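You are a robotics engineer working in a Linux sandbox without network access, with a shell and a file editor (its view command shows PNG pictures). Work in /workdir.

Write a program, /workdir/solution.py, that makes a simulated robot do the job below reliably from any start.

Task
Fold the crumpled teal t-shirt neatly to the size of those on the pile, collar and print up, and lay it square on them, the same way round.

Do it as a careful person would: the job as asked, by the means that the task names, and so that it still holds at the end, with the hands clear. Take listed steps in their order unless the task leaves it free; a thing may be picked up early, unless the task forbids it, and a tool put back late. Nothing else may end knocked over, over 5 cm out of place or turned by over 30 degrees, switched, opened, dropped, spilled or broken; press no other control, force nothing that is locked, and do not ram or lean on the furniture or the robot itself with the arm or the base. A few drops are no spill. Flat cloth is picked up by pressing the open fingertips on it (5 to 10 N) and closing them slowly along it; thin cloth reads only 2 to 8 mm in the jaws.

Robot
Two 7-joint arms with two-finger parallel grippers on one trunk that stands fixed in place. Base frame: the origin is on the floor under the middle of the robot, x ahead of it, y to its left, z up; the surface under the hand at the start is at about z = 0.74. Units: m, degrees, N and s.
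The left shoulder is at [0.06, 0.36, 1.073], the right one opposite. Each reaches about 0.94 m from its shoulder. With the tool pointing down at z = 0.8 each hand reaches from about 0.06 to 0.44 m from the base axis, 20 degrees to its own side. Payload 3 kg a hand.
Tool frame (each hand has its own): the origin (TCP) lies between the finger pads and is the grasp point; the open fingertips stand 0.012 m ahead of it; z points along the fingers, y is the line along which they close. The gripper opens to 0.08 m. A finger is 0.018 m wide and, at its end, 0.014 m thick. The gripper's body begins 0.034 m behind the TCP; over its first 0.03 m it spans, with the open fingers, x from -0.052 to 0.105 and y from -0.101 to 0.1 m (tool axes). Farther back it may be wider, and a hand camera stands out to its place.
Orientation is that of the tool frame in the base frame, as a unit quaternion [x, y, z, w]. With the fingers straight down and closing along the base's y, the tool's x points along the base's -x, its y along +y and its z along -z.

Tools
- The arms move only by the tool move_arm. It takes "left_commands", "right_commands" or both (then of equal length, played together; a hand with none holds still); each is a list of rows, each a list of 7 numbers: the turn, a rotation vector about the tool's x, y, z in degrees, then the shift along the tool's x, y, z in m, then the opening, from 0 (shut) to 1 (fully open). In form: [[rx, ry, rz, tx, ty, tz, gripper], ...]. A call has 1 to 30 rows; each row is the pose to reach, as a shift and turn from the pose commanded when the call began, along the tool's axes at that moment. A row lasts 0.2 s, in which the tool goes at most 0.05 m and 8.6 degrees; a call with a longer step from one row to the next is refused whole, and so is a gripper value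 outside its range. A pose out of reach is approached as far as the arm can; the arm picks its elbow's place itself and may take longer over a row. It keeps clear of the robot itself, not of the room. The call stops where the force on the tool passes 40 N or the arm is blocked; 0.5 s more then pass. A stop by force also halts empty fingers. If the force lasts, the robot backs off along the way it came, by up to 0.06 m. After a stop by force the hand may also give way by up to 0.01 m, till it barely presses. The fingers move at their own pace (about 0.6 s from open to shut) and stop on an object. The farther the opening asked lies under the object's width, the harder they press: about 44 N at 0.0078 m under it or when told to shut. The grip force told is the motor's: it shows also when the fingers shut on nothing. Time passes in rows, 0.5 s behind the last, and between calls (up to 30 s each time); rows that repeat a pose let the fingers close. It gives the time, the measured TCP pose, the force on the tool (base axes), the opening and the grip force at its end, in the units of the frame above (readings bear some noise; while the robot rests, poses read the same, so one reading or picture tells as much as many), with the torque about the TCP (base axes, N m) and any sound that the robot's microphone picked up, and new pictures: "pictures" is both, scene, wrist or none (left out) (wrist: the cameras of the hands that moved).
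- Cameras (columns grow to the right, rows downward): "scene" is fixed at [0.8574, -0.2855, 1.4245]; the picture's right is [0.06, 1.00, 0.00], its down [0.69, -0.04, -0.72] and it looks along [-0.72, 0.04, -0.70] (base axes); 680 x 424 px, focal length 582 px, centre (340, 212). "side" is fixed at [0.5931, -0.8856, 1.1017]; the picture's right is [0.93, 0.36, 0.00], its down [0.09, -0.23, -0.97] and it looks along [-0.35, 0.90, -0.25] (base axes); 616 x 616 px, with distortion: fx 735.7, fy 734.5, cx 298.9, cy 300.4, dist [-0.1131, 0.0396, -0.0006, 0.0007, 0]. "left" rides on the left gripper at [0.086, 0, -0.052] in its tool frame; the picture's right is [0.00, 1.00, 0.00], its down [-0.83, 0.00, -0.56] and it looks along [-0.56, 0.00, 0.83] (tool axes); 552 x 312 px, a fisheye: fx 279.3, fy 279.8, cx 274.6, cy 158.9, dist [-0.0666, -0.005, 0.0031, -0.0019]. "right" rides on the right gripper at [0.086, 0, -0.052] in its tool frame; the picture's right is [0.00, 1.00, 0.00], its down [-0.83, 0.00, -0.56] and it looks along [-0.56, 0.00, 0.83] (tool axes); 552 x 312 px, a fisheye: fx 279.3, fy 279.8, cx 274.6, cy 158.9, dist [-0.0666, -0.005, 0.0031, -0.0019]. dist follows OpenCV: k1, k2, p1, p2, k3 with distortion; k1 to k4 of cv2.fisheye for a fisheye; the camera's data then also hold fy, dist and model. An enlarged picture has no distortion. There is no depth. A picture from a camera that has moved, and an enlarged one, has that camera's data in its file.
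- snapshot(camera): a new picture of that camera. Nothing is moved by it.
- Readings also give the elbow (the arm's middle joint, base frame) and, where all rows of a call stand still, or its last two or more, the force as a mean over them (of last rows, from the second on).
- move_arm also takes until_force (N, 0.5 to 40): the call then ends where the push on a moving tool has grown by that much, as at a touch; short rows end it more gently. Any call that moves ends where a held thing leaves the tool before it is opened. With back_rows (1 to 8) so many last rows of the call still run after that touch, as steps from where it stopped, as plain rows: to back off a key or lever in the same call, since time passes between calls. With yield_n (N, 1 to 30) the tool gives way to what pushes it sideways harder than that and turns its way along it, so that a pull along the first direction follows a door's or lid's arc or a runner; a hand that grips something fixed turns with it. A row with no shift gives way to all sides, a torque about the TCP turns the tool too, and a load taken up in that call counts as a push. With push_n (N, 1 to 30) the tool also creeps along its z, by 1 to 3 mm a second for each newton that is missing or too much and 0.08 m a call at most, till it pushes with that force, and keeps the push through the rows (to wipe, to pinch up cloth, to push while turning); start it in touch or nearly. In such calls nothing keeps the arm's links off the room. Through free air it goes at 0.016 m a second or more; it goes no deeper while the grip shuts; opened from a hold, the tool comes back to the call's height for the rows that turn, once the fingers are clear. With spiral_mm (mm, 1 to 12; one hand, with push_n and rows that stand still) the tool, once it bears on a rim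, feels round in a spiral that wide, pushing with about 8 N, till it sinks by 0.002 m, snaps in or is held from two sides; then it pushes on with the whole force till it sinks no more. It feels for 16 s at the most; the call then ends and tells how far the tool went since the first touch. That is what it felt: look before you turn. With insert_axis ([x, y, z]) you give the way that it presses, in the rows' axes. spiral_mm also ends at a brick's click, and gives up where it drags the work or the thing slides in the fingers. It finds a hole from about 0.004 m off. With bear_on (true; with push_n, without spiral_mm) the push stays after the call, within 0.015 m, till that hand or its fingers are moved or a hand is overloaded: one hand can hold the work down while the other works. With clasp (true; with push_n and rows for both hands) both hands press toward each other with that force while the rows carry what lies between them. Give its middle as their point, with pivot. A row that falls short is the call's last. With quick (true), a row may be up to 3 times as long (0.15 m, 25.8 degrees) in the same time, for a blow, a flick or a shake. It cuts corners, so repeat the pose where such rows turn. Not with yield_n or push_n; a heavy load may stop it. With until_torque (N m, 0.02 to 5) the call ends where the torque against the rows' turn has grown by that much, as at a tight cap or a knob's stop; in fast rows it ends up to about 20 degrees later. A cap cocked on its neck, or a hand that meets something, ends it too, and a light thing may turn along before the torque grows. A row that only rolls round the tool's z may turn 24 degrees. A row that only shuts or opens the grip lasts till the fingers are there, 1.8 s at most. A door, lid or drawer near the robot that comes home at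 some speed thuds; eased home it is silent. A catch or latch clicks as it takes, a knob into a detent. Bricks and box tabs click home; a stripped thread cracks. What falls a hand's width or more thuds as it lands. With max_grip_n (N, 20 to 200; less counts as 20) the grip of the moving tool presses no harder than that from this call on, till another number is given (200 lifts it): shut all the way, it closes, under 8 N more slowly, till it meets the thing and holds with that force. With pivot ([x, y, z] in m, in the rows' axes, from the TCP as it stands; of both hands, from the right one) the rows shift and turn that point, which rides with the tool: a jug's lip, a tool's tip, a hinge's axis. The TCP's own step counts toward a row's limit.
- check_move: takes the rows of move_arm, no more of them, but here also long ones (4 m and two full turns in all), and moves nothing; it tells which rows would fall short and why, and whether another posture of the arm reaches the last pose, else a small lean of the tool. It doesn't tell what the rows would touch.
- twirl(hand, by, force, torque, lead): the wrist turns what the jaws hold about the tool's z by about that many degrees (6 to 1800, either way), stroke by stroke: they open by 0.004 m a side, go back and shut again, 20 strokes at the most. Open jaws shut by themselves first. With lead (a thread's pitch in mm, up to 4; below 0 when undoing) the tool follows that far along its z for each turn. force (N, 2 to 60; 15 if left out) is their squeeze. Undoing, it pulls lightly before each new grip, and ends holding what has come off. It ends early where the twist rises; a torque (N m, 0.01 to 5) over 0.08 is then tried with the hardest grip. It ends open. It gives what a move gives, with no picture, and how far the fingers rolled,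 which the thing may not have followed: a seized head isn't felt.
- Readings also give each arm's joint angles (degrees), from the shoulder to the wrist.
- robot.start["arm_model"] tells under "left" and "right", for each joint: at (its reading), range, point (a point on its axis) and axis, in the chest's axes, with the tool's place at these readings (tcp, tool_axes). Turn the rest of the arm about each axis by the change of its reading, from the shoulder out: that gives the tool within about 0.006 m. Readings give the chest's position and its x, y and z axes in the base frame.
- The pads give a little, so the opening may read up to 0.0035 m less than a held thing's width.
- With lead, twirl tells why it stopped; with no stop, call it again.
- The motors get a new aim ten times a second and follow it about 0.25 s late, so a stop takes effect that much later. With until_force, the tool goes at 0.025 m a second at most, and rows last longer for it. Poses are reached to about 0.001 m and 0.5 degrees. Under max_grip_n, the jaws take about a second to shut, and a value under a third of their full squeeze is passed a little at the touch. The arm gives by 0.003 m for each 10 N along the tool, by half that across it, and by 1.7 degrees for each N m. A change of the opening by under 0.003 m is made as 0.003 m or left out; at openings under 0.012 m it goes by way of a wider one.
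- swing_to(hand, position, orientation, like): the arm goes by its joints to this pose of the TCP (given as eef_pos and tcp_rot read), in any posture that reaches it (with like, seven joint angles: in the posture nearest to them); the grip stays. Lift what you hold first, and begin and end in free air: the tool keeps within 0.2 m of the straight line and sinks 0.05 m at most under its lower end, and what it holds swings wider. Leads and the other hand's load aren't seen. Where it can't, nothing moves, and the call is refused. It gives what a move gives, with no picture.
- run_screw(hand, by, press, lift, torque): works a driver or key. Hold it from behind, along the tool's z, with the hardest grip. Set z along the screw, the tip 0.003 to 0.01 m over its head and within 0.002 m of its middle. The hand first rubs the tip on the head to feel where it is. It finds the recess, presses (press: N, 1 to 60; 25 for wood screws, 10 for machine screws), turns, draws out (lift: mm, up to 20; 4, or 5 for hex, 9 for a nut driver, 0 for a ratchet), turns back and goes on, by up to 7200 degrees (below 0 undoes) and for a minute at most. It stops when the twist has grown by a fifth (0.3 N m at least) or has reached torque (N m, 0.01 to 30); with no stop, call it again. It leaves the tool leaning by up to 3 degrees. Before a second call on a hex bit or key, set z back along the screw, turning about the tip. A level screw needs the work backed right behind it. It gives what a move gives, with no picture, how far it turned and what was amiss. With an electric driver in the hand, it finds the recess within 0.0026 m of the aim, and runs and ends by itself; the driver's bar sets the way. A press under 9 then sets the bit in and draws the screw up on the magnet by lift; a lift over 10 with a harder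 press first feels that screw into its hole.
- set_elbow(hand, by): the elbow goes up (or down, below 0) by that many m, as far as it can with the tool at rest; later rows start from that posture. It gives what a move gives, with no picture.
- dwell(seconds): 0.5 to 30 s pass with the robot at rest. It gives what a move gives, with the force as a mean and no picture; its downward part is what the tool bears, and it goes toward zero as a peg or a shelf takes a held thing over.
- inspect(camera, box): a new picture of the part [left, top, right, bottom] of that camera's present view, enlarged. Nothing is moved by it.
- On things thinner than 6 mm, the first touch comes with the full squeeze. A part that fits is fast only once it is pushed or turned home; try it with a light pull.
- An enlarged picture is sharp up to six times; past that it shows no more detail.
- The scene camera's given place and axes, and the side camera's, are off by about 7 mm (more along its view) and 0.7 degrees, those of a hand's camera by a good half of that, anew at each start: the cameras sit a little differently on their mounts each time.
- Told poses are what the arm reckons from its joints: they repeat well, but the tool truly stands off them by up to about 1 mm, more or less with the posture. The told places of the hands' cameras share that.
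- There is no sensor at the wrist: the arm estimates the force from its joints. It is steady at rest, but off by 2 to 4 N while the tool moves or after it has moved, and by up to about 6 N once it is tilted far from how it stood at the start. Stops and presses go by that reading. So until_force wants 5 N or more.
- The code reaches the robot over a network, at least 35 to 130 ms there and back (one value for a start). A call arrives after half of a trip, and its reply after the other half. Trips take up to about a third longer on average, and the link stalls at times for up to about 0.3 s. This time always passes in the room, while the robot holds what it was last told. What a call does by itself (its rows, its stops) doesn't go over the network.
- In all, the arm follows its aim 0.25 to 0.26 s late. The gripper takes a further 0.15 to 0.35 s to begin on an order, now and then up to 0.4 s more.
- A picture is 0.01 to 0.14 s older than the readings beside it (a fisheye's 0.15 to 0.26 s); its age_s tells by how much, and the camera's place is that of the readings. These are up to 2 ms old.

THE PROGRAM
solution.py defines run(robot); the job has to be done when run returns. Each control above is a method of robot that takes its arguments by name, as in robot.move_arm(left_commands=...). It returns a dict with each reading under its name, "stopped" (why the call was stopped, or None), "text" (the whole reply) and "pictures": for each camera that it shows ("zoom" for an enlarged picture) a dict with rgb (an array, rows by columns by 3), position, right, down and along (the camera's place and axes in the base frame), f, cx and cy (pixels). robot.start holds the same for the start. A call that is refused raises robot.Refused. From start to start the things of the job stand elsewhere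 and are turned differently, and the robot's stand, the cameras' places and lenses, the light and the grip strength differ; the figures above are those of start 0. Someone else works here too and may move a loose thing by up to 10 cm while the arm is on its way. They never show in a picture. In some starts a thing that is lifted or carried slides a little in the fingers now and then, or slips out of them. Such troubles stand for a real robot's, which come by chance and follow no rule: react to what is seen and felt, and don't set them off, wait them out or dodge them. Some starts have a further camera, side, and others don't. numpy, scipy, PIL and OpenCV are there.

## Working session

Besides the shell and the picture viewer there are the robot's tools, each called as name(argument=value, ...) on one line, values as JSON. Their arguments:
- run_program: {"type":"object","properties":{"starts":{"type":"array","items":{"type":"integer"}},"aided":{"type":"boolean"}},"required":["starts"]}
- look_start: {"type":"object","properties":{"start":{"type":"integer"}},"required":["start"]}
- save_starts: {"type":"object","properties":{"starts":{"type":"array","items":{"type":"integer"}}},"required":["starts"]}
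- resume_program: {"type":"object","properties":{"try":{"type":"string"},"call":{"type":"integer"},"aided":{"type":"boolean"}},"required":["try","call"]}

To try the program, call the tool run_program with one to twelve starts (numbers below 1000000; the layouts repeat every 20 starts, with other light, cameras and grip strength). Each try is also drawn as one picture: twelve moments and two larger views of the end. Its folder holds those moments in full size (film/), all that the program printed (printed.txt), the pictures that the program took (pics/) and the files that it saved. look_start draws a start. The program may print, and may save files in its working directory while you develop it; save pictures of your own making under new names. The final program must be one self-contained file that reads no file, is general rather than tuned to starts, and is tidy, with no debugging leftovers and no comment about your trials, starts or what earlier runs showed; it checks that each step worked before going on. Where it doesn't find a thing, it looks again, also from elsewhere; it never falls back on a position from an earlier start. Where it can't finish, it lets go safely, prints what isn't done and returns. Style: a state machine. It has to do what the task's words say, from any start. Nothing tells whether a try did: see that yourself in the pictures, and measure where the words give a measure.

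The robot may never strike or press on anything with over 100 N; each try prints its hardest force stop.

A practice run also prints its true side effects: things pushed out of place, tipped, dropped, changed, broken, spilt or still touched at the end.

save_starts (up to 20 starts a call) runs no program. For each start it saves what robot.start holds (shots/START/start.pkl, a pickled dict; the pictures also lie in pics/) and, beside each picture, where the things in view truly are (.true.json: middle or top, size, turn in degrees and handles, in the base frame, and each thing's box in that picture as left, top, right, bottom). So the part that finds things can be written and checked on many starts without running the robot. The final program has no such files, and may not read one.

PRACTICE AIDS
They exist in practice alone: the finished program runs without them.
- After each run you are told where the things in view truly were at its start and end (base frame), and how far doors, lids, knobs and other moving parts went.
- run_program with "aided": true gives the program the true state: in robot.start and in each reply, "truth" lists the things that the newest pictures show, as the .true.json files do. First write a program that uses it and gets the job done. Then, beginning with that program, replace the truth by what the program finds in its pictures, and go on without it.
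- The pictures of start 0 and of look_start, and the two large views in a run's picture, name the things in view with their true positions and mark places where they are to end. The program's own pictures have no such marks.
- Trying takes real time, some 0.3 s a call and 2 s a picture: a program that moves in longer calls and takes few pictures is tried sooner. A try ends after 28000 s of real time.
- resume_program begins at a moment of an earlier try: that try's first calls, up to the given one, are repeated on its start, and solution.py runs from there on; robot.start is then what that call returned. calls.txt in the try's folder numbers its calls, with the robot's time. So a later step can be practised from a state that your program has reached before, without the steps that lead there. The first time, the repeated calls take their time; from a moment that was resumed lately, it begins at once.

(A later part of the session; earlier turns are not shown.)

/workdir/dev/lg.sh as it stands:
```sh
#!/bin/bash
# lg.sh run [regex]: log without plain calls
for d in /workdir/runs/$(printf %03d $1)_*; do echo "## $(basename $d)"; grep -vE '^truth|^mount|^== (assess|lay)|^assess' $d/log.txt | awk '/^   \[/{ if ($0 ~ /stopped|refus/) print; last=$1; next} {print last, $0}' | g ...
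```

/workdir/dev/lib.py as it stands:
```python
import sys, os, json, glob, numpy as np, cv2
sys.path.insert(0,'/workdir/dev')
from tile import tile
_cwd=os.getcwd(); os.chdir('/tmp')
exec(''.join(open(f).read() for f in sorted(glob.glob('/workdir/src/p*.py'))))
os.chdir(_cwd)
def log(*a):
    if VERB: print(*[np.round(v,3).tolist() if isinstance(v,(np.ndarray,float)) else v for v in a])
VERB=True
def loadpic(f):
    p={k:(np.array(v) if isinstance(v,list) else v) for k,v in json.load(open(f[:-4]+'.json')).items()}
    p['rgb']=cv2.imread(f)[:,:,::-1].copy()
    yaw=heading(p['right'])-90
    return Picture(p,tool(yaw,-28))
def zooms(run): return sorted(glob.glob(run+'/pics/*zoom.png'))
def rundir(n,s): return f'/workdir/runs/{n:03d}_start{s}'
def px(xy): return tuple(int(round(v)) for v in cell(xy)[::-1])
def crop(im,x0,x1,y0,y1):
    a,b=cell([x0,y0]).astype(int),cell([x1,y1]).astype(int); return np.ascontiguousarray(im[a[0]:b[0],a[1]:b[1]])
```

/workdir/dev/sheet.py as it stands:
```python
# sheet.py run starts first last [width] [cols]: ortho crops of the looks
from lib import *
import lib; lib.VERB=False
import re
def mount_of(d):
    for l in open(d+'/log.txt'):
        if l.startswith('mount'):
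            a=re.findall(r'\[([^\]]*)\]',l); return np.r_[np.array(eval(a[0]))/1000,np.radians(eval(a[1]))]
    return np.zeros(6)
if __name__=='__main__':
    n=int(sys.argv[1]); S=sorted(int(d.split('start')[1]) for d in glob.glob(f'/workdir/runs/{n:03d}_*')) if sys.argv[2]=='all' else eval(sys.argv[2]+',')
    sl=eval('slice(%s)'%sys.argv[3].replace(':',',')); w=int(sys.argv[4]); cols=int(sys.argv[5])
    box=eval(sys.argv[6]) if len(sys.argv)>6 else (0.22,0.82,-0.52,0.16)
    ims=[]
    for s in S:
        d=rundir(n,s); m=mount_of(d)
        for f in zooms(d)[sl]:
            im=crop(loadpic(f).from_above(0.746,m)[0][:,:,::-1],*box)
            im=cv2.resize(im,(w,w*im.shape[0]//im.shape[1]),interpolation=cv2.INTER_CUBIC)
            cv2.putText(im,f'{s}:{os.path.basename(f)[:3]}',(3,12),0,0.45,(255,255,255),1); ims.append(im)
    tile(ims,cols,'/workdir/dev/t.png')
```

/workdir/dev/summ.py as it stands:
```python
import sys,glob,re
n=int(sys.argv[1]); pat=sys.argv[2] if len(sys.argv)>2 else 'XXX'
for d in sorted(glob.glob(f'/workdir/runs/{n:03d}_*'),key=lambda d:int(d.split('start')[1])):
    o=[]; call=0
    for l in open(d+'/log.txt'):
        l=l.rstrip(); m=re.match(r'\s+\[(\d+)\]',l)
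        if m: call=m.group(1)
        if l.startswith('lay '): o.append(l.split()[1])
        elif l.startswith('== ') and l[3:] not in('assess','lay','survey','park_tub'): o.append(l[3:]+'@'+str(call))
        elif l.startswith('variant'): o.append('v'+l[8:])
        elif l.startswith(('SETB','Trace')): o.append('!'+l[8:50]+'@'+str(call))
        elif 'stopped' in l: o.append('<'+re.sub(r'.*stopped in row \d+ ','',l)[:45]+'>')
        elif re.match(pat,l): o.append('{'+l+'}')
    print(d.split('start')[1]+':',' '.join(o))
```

```bash
cd /workdir/dev; python3 summ.py 39
```

```text
0: streak@32 tips hem hem shoulders fold_left@123 fold_right@134 fold_half@150 transfer@167 !the folded shirt is not neat@184 streak@188 streak@202 tips shoulders hem <(right hand): the arm was blocked (arm near t> hem shoulders shoulders hem fold_left@348 fold_right@359 fold_half@375 transfer@392 check_pile@420 return_tub@430
1: streak@32 tips hem hem shoulders hem hem fold_left@162 fold_right@173 fold_half@189 transfer@206 !the fingers closed on nothing@230 transfer@231 !a hand did not get through@254 streak@259 streak@273 tips shoulders swap hem fold_left@361 fold_right@372 fold_half@388 transfer@405 !a hand did not get through@430
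2: streak@32 streak@46 tips shoulders swap hem hem fold_left@154 fold_right@165 fold_half@181 transfer@198 check_pile@225 return_tub@238 return_tub@247
3: streak@32 tips shoulders streak@82 tips streak@114 tips shoulders swap hem hem shoulders hem fold_left@261 fold_right@272 fold_half@289 transfer@306 check_pile@333 return_tub@346 return_tub@355
4: streak@32 tips hem hem fold_left@104 fold_right@115 fold_half@131 transfer@148 check_pile@174 return_tub@187 return_tub@196
5: streak@42 streak@56 tips shoulders swap !swing_to was refused: it found no way ther@120 streak@127 tips streak@159 tips shoulders hem fold_left@229 fold_right@240 fold_half@256 transfer@273 check_pile@301 return_tub@311 return_tub@321
6: streak@32 tips shoulders hem fold_left@102 fold_right@113 fold_half@129 !the fingers closed on nothing@142 fold_half@143 transfer@160 check_pile@188 return_tub@198 return_tub@208
7: streak@32 tips shoulders streak@82 tips shoulders hem hem shoulders hem fold_left@210 fold_right@221 fold_half@237 transfer@254 !a hand did not get through@279 streak@284 streak@298 streak@312 streak@326 tips shoulders streak@376 tips streak@408
8: streak@32 tips shoulders swap hem !swing_to was refused: it found no way ther@101 streak@106 tips shoulders swap hem streak@194 tips shoulders hem hem shoulders fold_left@302 !swing_to was refused: it found no way ther@303 fold_left@308 !swing_to was refused: it found no way ther@309 fold_left@314 !swing_to was refused: it found no way ther@315 fold_left@320 !swing_to was refused: it found no way ther@321 fold_left@326 !swing_to was refused: it found no way ther@327 fold_left@332 !swing_to was refused: it found no way ther@333 fold_left@338 !swing_to was refused: it found no way ther@339 fold_left@344 !swing_to was refused: it found no way ther@345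 fold_left@350 !swing_to was refused: it found no way ther@351 fold_left@356 !swing_to was refused: it found no way ther@357 fold_left@362 !swing_to was refused: it found no way ther@363 fold_left@368 !swing_to was refused: it found no way ther@369 return_tub@374 return_tub@383
9: streak@32 tips shoulders streak@82 tips shoulders hem hem shoulders hem hem shoulders fold_left@248 fold_right@259 fold_half@275 transfer@292 check_pile@320 return_tub@330 return_tub@340
15: streak@32 tips shoulders hem hem shoulders fold_left@140 fold_right@151 fold_half@167 transfer@184 check_pile@212 return_tub@225 return_tub@234
19: streak@32 tips shoulders swap hem hem shoulders hem fold_left@178 fold_right@189 fold_half@205 transfer@222 !a hand did not get through@249 streak@257 tips shoulders swap !a hand did not get through@317 streak@324 streak@338 streak@352 tips shoulders hem
```

```bash
cd /workdir/dev; ./lg.sh 39 '^##|SETB|strip|packet|pile0|placed|beyond|Trace|Error' | cut -c1-150
```

```text
## 039_start0
[16] pile0 c[0.484, -0.781] a2.3 0.215x0.177 fill0.93 print[-0.035, 0.002] w65 h0.780,0.784
[155] strip [0.563, -0.114] 1.569 0.43 0.184 0.938
[184] packet c[0.558, -0.115] a-173.7 0.222x0.202 fill0.86 print[-0.028, 0.003] w60 h0.765,0.779
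[184] SETBACK the folded shirt is not neat
[380] strip [0.551, -0.095] 2.07 0.433 0.181 0.95
[409] packet c[0.546, -0.096] a-176.2 0.218x0.177 fill0.92 print[-0.026, 0.007] w65 h0.769,0.779
[427] placed c[0.479, -0.776] a4.4 0.216x0.186 fill0.91 print[-0.019, -0.003] w64 h0.814,0.822
[430] beyond [0.007, 0.011] [0.012, -0.0]
## 039_start1
[16] pile0 c[0.413, -0.766] a4.9 0.215x0.179 fill0.93 print[-0.035, 0.001] w68 h0.782,0.786
[194] strip [0.551, -0.086] 0.626 0.432 0.184 0.96
[223] packet c[0.555, -0.076] a-175.9 0.222x0.185 fill0.90 print[-0.025, 0.014] w62 h0.769,0.777
[230] SETBACK the fingers closed on nothing
[247] packet c[0.555, -0.072] a-176.0 0.222x0.177 fill0.91 print[-0.028, 0.014] w55 h0.767,0.775
[254] SETBACK a hand did not get through
[393] strip [0.535, -0.092] 1.562 0.411 0.189 0.957
[422] packet c[0.556, -0.084] a-177.5 0.216x0.189 fill0.91 print[-0.03, 0.008] w62 h0.765,0.779
[430] SETBACK a hand did not get through
## 039_start15
[16] pile0 c[0.461, -0.697] a-21.8 0.216x0.180 fill0.92 print[-0.036, -0.001] w69 h0.780,0.784
[172] strip [0.562, -0.118] 0.932 0.43 0.189 0.963
[201] packet c[0.555, -0.119] a-178.1 0.223x0.196 fill0.90 print[-0.031, 0.004] w65 h0.763,0.771
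[219] placed c[0.466, -0.697] a-21.2 0.214x0.205 fill0.88 print[-0.026, -0.006] w63 h0.810,0.820
[225] beyond [0.002, 0.016] [0.015, -0.004]
## 039_start19
[16] pile0 c[0.505, -0.881] a3.5 0.216x0.179 fill0.93 print[-0.035, 0.002] w66 h0.782,0.786
[210] strip [0.548, -0.116] -1.591 0.438 0.191 0.928
[239] packet c[0.546, -0.12] a-178.3 0.221x0.198 fill0.88 print[-0.029, -0.0] w63 h0.765,0.773
[249] SETBACK a hand did not get through
[317] SETBACK a hand did not get through
## 039_start2
[16] pile0 c[0.458, -0.674] a0.0 0.216x0.176 fill0.94 print[-0.036, 0.001] w69 h0.782,0.786
[186] strip [0.544, -0.101] -0.347 0.432 0.185 0.958
[215] packet c[0.551, -0.097] a179.4 0.222x0.180 fill0.92 print[-0.03, 0.003] w63 h0.769,0.779
[232] placed c[0.448, -0.663] a1.4 0.214x0.199 fill0.90 print[-0.019, 0.017] w70 h0.818,0.824
[238] beyond [0.01, 0.024] [0.006, 0.026]
## 039_start3
[16] pile0 c[0.47, -0.757] a-22.8 0.217x0.178 fill0.92 print[-0.037, 0.002] w70 h0.782,0.784
[294] strip [0.559, -0.084] 2.816 0.439 0.189 0.93
[323] packet c[0.549, -0.087] a-178.1 0.218x0.184 fill0.91 print[-0.03, 0.002] w61 h0.769,0.779
[340] placed c[0.468, -0.751] a-20.0 0.211x0.188 fill0.90 print[-0.028, -0.004] w61 h0.814,0.828
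[346] beyond [0.006, 0.008] [0.005, -0.002]
## 039_start4
[16] pile0 c[0.469, -0.75] a-5.9 0.216x0.178 fill0.92 print[-0.036, 0.001] w68 h0.780,0.784
[136] strip [0.553, -0.101] 0.0 0.434 0.194 0.921
[165] packet c[0.544, -0.097] a176.8 0.232x0.188 fill0.91 print[-0.021, 0.007] w60 h0.765,0.777
[181] placed c[0.465, -0.718] a4.4 0.210x0.243 fill0.75 print[-0.029, -0.013] w64 h0.808,0.822
[187] beyond [0.013, 0.067] [0.002, 0.012]
## 039_start5
[16] pile0 c[0.55, -0.808] a0.0 0.216x0.176 fill0.93 print[-0.036, 0.0] w71 h0.782,0.786
[120] SETBACK swing_to was refused: it found no way there; nothing moved
[261] strip [0.551, -0.11] -3.136 0.426 0.185 0.94
[290] packet c[0.542, -0.105] a177.1 0.213x0.186 fill0.90 print[-0.033, 0.003] w65 h0.769,0.783
[308] placed c[0.549, -0.799] a-2.1 0.204x0.195 fill0.92 print[-0.026, -0.002] w65 h0.816,0.824
[311] beyond [-0.006, 0.018] [0.008, 0.007]
## 039_start6
[16] pile0 c[0.594, -0.82] a0.0 0.216x0.176 fill0.94 print[-0.037, 0.004] w72 h0.784,0.788
[134] strip [0.543, -0.122] -3.122 0.434 0.185 0.941
[142] SETBACK the fingers closed on nothing
[148] strip [0.554, -0.126] -2.386 0.42 0.187 0.938
[177] packet c[0.56, -0.126] a-180.0 0.208x0.180 fill0.92 print[-0.025, 0.002] w67 h0.771,0.785
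[195] placed c[0.59, -0.812] a0.9 0.205x0.194 fill0.89 print[-0.025, -0.012] w69 h0.822,0.832
[198] beyond [-0.002, 0.018] [0.009, -0.008]
## 039_start7
[16] pile0 c[0.515, -0.696] a9.7 0.217x0.179 fill0.93 print[-0.036, 0.001] w67 h0.780,0.784
[242] strip [0.538, -0.079] 6.379 0.435 0.181 0.955
[271] packet c[0.559, -0.073] a-175.9 0.216x0.188 fill0.92 print[-0.028, -0.002] w68 h0.769,0.775
[279] SETBACK a hand did not get through
## 039_start8
[16] pile0 c[0.476, -0.704] a33.0 0.214x0.176 fill0.93 print[-0.036, 0.002] w68 h0.778,0.782
[101] SETBACK swing_to was refused: it found no way there; nothing moved
[303] SETBACK swing_to was refused: it found no way there; nothing moved
[309] SETBACK swing_to was refused: it found no way there; nothing moved
[315] SETBACK swing_to was refused: it found no way there; nothing moved
[321] SETBACK swing_to was refused: it found no way there; nothing moved
[327] SETBACK swing_to was refused: it found no way there; nothing moved
[333] SETBACK swing_to was refused: it found no way there; nothing moved
[339] SETBACK swing_to was refused: it found no way there; nothing moved
[345] SETBACK swing_to was refused: it found no way there; nothing moved
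[351] SETBACK swing_to was refused: it found no way there; nothing moved
[357] SETBACK swing_to was refused: it found no way there; nothing moved
[363] SETBACK swing_to was refused: it found no way there; nothing moved
[369] SETBACK swing_to was refused: it found no way there; nothing moved
## 039_start9
[16] pile0 c[0.501, -0.736] a24.4 0.217x0.178 fill0.93 print[-0.036, 0.002] w67 h0.780,0.784
[280] strip [0.558, -0.118] 3.077 0.438 0.183 0.94
[309] packet c[0.544, -0.111] a-180.0 0.220x0.178 fill0.91 print[-0.027, 0.006] w67 h0.767,0.783
[327] placed c[0.499, -0.731] a24.0 0.207x0.183 fill0.92 print[-0.02, -0.0] w66 h0.820,0.830
[330] beyond [-0.003, 0.008] [0.017, 0.004]
```

```bash
cd /workdir/dev; python3 fin.py 39 250 8 pt12; grep -h -B1 -A1 "^off" ../runs/039_*/log.txt | cut -c1-330
```

```text
39/0 c[0.546, -0.096] a-176.2 0.218x0.177 fill0.92 print[-0.026, 0.007] w65 h0.769,0.779 
   before mid[-10, 3] neck[104, 7] hem[[71, 26], [65, -30]] corners[[102, -76], [104, 74], [-110, 89], [-108, -89]] top0.78 
   after  mid[-11, 4] neck[98, 0] hem[[69, 39], [66, -34]] corners[[-116, 83], [-95, -92], [100, -75], [100, 92]] top0.832 pile [3, 0] [3, 0]
39 1 not placed
39/2 c[0.551, -0.097] a179.4 0.222x0.180 fill0.92 print[-0.03, 0.003] w63 h0.769,0.779 
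   before mid[-14, 2] neck[102, 9] hem[[66, 30], [61, -40]] corners[[97, -71], [96, 91], [-115, 91], [-104, -95]] top0.782 
   after  mid[-12, 24] neck[100, 33] hem[[62, 58], [58, -23]] corners[[-118, 104], [-84, -76], [82, -63], [92, 120]] top0.83 pile [5, -3] [5, -12]
39/3 c[0.549, -0.087] a-178.1 0.218x0.184 fill0.91 print[-0.03, 0.002] w61 h0.769,0.779 
   before mid[-10, 1] neck[101, 1] hem[[77, 34], [70, -44]] corners[[105, -75], [101, 79], [-104, 95], [-106, -93]] top0.78 
   after  mid[-11, 6] neck[94, 7] hem[[77, 49], [63, -37]] corners[[-80, -96], [101, -72], [92, 95], [-111, 89]] top0.835 pile [3, -1] [3, -3]
39/4 c[0.544, -0.097] a176.8 0.232x0.188 fill0.91 print[-0.021, 0.007] w60 h0.765,0.777 
   before mid[-12, 3] neck[110, 12] hem[[61, 42], [58, -43]] corners[[100, 95], [-107, 98], [-111, -89], [100, -84]] top0.782 
   after  mid[-19, 64] neck[86, 28] hem[[-17, 198], [62, 117]] corners[[-145, 95], [29, -79], [99, 118], [-63, 227]] top0.823 pile [4, -1] [4, -1]
39/5 c[0.542, -0.105] a177.1 0.213x0.186 fill0.90 print[-0.033, 0.003] w65 h0.769,0.783 
   before mid[-11, 6] neck[88, 1] hem[[75, 38], [78, -54]] corners[[99, 88], [-105, 95], [-101, -87], [81, -87]] top0.786 
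   after  mid[-6, 10] neck[90, -12] hem[[81, 42], [75, -62]] corners[[-95, -83], [77, -86], [109, 82], [-100, 102]] top0.831 pile [4, -3] [4, -4]
39/6 c[0.56, -0.126] a-180.0 0.208x0.180 fill0.92 print[-0.025, 0.002] w67 h0.771,0.785 
   before mid[-4, -1] neck[97, -12] hem[[77, 32], [70, -38]] corners[[98, -84], [106, 74], [-93, 95], [-103, -89]] top0.784 
   after  mid[-8, 7] neck[85, -11] hem[[72, 56], [63, -36]] corners[[-104, 97], [-89, -93], [78, -82], [98, 93]] top0.84 pile [3, 2] [3, 2]
39 7 not placed
39 8 not placed
39/9 c[0.544, -0.111] a-180.0 0.220x0.178 fill0.91 print[-0.027, 0.006] w67 h0.767,0.783 
   before mid[-12, 4] neck[100, 9] hem[[73, 18], [69, -35]] corners[[102, -72], [97, 79], [-109, 90], [-107, -87]] top0.784 
   after  mid[-7, 10] neck[94, 1] hem[[80, 29], [69, -40]] corners[[-106, 92], [-93, -84], [82, -76], [102, 85]] top0.833 pile [2, -1] [1, -2]
39/15 c[0.555, -0.119] a-178.1 0.223x0.196 fill0.90 print[-0.031, 0.004] w65 h0.763,0.771 
   before mid[-10, -2] neck[106, 2] hem[[72, 10], [75, -61]] corners[[99, -88], [103, 81], [-109, 88], [-105, -101]] top0.778 
   after  mid[-5, -2] neck[107, -11] hem[[79, 15], [74, -66]] corners[[-99, -101], [96, -104], [109, 79], [-100, 87]] top0.829 pile [1, -2] [1, -3]
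39 19 not placed
   [267] move_arm 7s t=510.9 stopped in row 3 (right hand): the arm was blocked (arm near the robot's body); the commanded pose is now the measured one l:[0.348, -0.048, 0.773] F[-1, -3, 2] w27.8 r:[0.351, -0.322, 0.775] F[-1, 0, 0] w28.1
off left [0.343, -0.047, 0.813] [0.3484, -0.0482, 0.7734] [56.5, 26.4, -1.4, 135.7, 1.7, 17.5, -36.5] 
off right [0.343, -0.323, 0.813] [0.3509, -0.3215, 0.7748] [139.2, -14.4, -146.8, 165.2, -56.8, 11.1, -41.9] 
== assess
--
   [254] move_arm 27s t=462.6  r:[0.719, -0.042, 0.778] F[0, 0, 0] w3.5
off right [0.668, -0.265, 0.778] [0.7186, -0.0417, 0.7778] [27.0, 81.7, -6.6, 25.7, 8.5, 91.9, -84.9] 
SETBACK a hand did not get through
--
   [430] move_arm 23s t=800.5  r:[0.721, -0.048, 0.778] F[-1, 0, 0] w4.6
off right [0.663, -0.267, 0.778] [0.7206, -0.0475, 0.7781] [26.4, 80.8, -6.8, 27.4, 9.5, 91.5, -83.5] 
SETBACK a hand did not get through
--
   [249] move_arm 11s t=478.0  r:[0.504, -0.955, 0.857] F[-1, 1, 0] w4.0
off right [0.51, -0.964, 0.828] [0.5044, -0.9554, 0.8567] [-50.0, 75.7, -22.4, 27.3, 30.8, 96.9, -63.7] 
SETBACK a hand did not get through
--
   [317] move_arm 12s t=614.9  l:[0.416, -0.187, 1.066] F[-2, -1, 1] w4.4 r:[0.608, -0.387, 1.049] F[-1, 1, 1] w2.9
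off left [0.367, -0.02, 0.763] [0.4158, -0.1867, 1.0661] [71.0, 19.2, -16.2, 94.3, 5.6, 67.4, 7.4] 
off right [0.643, -0.01, 0.763] [0.6082, -0.3873, 1.0488] [-57.7, 2.9, 55.5, 119.8, -2.8, 59.0, -135.7] 
SETBACK a hand did not get through
--
   [179] move_arm 3s t=349.0  l:[0.367, 0.01, 0.874] F[-1, 1, 1] w27.7 r:[0.644, 0.019, 0.877] F[1, -3, -1] w28.1
off left [0.367, 0.01, 0.91] [0.3671, 0.0102, 0.8744] [131.3, 41.6, -79.1, 139.5, 59.3, 49.4, 10.4] 
off right [0.643, 0.02, 0.91] [0.6439, 0.0188, 0.877] [55.3, 42.3, -27.2, 90.8, 22.6, 52.7, -161.4] 
   [180] swing_to 5s t=353.8  l:[0.32, 0.42, 1.12] F[0, 0, 1] w27.7
--
   [120] move_arm 3s t=239.4  l:[0.368, 0.011, 0.85] F[0, 0, 0] w28.0 r:[0.642, 0.02, 0.875] F[0, 1, -1] w28.3
off left [0.367, 0.01, 0.91] [0.3676, 0.0108, 0.8496] [59.2, 10.7, -9.9, 144.2, 4.0, 25.3, 47.8] 
off right [0.643, 0.02, 0.91] [0.6415, 0.0201, 0.8747] [58.4, 43.5, -31.0, 90.8, 26.6, 53.5, -163.9] 
SETBACK swing_to was refused: it found no way there; nothing moved
--
   [123] move_arm 1s t=241.6  l:[0.367, 0.011, 0.884] F[1, 0, -1] w56.0 r:[0.642, 0.02, 0.91] F[0, 1, -2] w56.3
off left [0.368, 0.011, 0.91] [0.3674, 0.0107, 0.8839] [59.4, 5.4, -10.5, 144.2, 1.7, 30.5, 49.4] 
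   [124] swing_to 3s t=244.6  l:[0.32, 0.42, 1.12] F[0, 1, -1] w56.0
--
   [189] move_arm 7s t=346.6  r:[0.59, -0.892, 0.887] F[1, 1, 0] w47.9
off right [0.594, -0.894, 0.91] [0.5899, -0.8917, 0.8872] [-48.2, 71.7, -1.9, 28.9, 14.7, 94.9, -49.7] 
   [190] swing_to 5s t=350.7  r:[0.546, -0.698, 1.183] F[1, 1, -1] w47.9
--
   [279] move_arm 32s t=546.8  r:[0.71, -0.018, 0.779] F[0, -1, -1] w4.8
off right [0.667, -0.249, 0.778] [0.7103, -0.018, 0.779] [29.3, 83.6, -7.5, 22.1, 8.0, 92.6, -89.0] 
SETBACK a hand did not get through
--
   [170] move_arm 2s t=330.3  l:[0.367, 0.01, 0.887] F[1, 1, -1] w27.7 r:[0.642, 0.021, 0.909] F[0, -1, -1] w27.4
off left [0.367, 0.01, 0.91] [0.3668, 0.0103, 0.8872] [73.1, 5.2, -23.8, 144.3, 3.6, 30.7, 48.2] 
   [171] swing_to 4s t=333.5  l:[0.32, 0.42, 1.12] F[1, 0, 0] w27.7
```

View /workdir/dev/t.png

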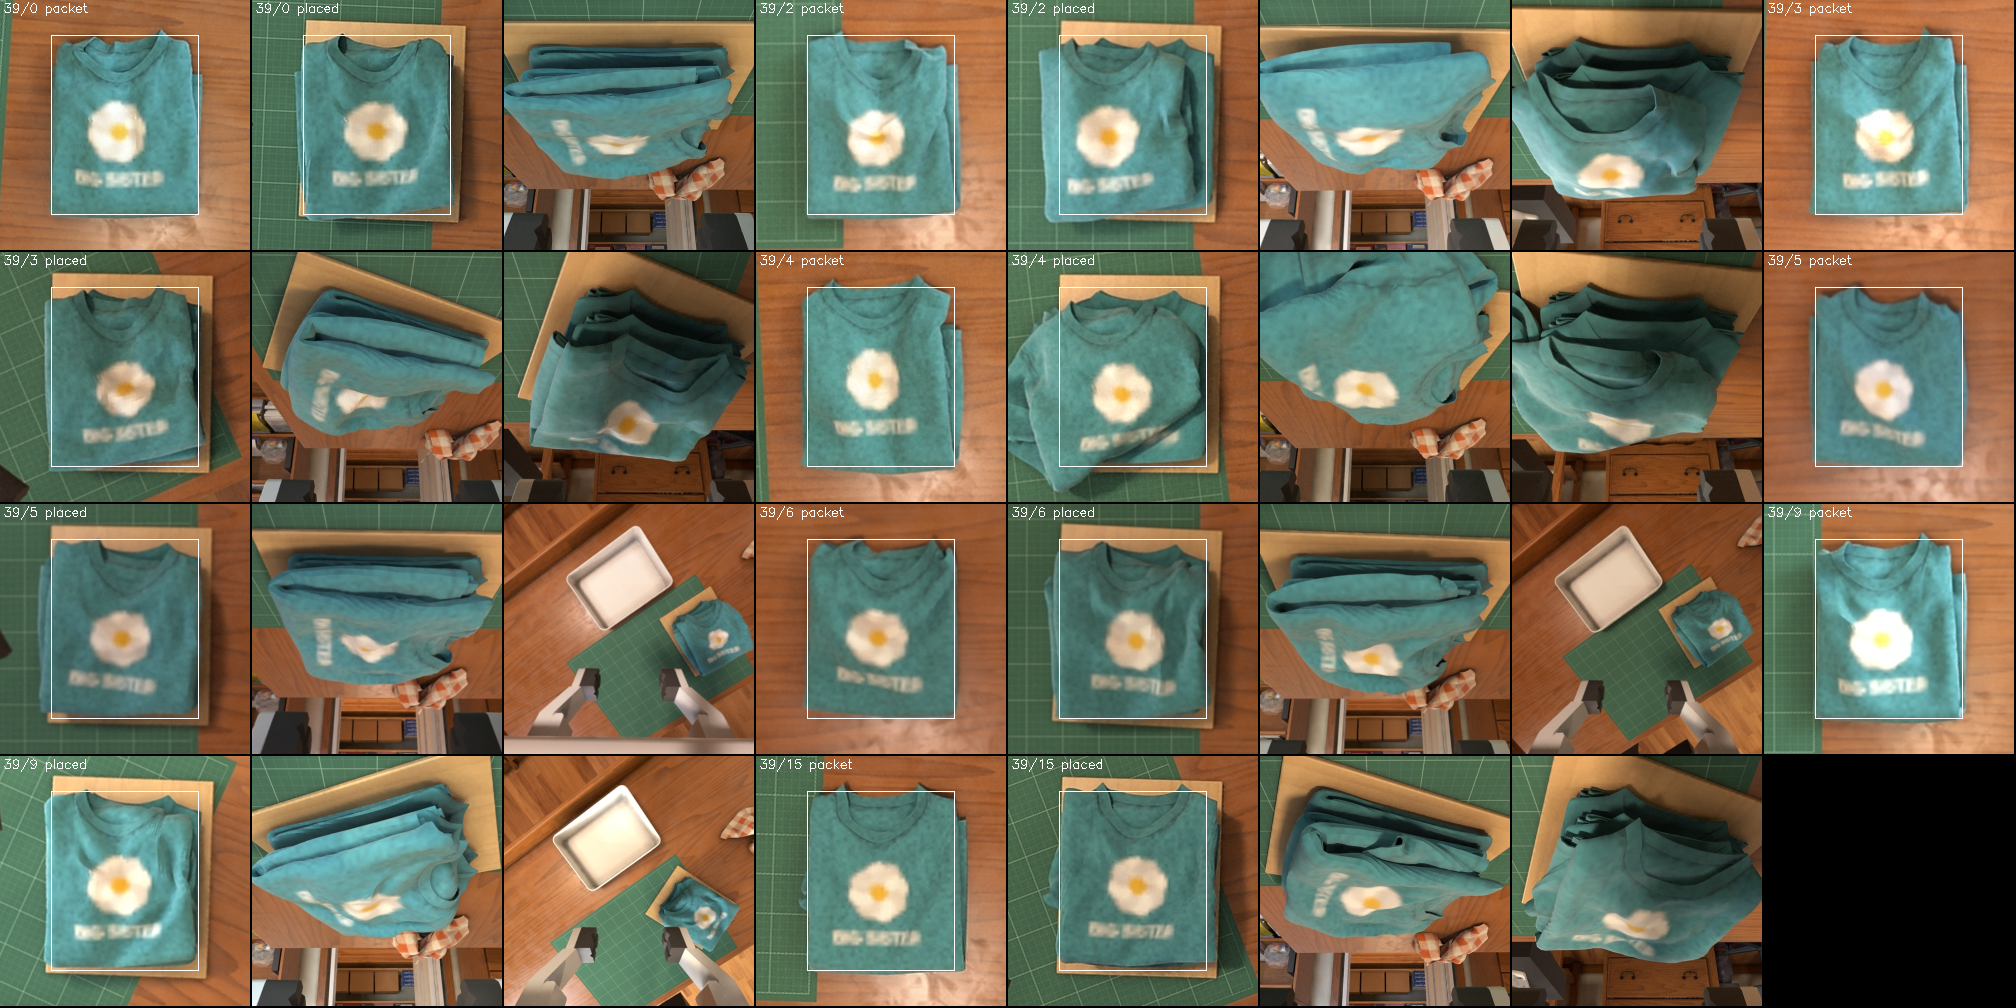

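```bash
cd /workdir/runs; for s in 0 1 2 3 4 5 6 7 9 15 19; do echo "## $s"; awk '/^tow /{p=1} /^== |^SETB/{p=0} p' 039_start$s/log.txt | grep -v "^off" | sed -E 's/ +\[[0-9]+\] (move_arm|swing_to) [0-9]+s t=[0-9.]+ +r://' | tail -n +1 | awk '/^tow/{printf "\n%s |",$0; n=0; next} {n++; if(n>=3) {gsub(/\[[-0-9.]+, [-0-9.]+, /,"["); printf " %s",$0}} END{print ""}' | cut -c1-330; done
```

```text
## 0

tow [0.54, -0.016] -266.186 -87.614 | [0.767] F[2] w40.3 [0.761] F[3] w40.3 [0.76] F[4] w40.3 [0.758] F[5] w40.3 [0.76] F[8] w4.8 [0.78] F[1] w4.4 [0.87] F[1] w4.4 [0.831] F[1] w4.4 [0.831] F[0] w48.5
## 1

tow [0.549, 0.008] -265.914 -85.135 | [0.767] F[0] w39.6 [0.762] F[2] w39.8 [0.761] F[3] w39.8 [0.76] F[6] w39.8 [0.76] F[8] w0.0
tow [0.55, 0.002] -266.028 -85.135 | [0.767] F[-2] w39.6 [0.761] F[1] w39.6 [0.76] F[4] w39.8 [0.761] F[5] w3.7 [0.778] F[0] w3.5
tow [0.552, 0.003] -267.546 -85.135 | [0.767] F[1] w40.3 [0.763] F[4] w40.3 [0.762] F[5] w40.3 [0.761] F[8] w40.5 [0.762] F[10] w4.8 [0.778] F[0] w4.6
## 2

tow [0.552, -0.015] 89.409 -90.0 | [0.767] F[2] w40.3 [0.762] F[4] w40.3 [0.761] F[6] w40.3 [0.762] F[6] w2.4 [0.778] F[-1] w2.4 [0.867] F[0] w2.1 [0.828] F[0] w2.1 [0.828] F[0] w47.6
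## 3

tow [0.546, -0.003] -268.091 -113.839 | [0.766] F[2] w39.8 [0.761] F[7] w39.8 [0.76] F[8] w39.8 [0.762] F[10] w5.9 [0.777] F[-1] w5.1 [0.869] F[0] w5.1 [0.83] F[1] w5.1 [0.83] F[1] w48.4
## 4

tow [0.548, -0.011] 86.82 -96.981 | [0.767] F[0] w40.3 [0.762] F[4] w40.3 [0.764] F[7] w3.4 [0.78] F[1] w3.1 [0.868] F[1] w3.1 [0.832] F[-1] w3.1 [0.831] F[2] w48.4
## 5

tow [0.546, -0.02] 87.138 -90.0 | [0.767] F[0] w39.8 [0.761] F[1] w39.8 [0.759] F[1] w39.8 [0.758] F[4] w39.5 [0.759] F[6] w4.5 [0.779] F[-1] w4.3 [0.867] F[0] w4.3 [0.831] F[0] w4.3 [0.83] F[-1] w47.8
## 6

tow [0.56, -0.044] -270.0 -90.0 | [0.767] F[1] w39.5 [0.761] F[3] w39.9 [0.76] F[5] w39.9 [0.759] F[7] w39.9 [0.76] F[8] w4.9 [0.777] F[-1] w4.6 [0.867] F[0] w4.2 [0.828] F[-1] w4.2 [0.827] F[-2] w47.9
## 7

tow [0.552, 0.013] -265.865 -79.216 | [0.767] F[0] w40.2 [0.761] F[3] w40.2 [0.76] F[3] w40.2 [0.759] F[5] w40.5 [0.76] F[8] w5.7 [0.779] F[-1] w4.8
## 9

tow [0.544, -0.03] -270.0 -65.556 | [0.767] F[-1] w39.5 [0.761] F[0] w39.8 [0.759] F[3] w39.8 [0.758] F[5] w39.8 [0.76] F[8] w5.3 [0.778] F[-1] w5.0 [0.874] F[-2] w5.0 [0.829] F[-2] w5.0 [0.829] F[0] w48.4
## 15

tow [0.552, -0.029] -268.122 -110.556 | [0.766] F[1] w40.6 [0.761] F[1] w40.6 [0.759] F[1] w40.6 [0.758] F[3] w40.6 [0.759] F[7] w5.8 [0.778] F[-1] w5.5 [0.869] F[2] w5.5 [0.83] F[1] w5.2 [0.829] F[0] w47.8
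## 19

tow [0.543, -0.028] -268.264 -86.424 | [0.766] F[1] w39.8 [0.761] F[3] w39.8 [0.759] F[4] w39.8 [0.759] F[6] w40.0 [0.76] F[8] w4.6 [0.778] F[0] w4.0 [0.869] F[0] w4.0 [0.857] F[0] w4.0
```

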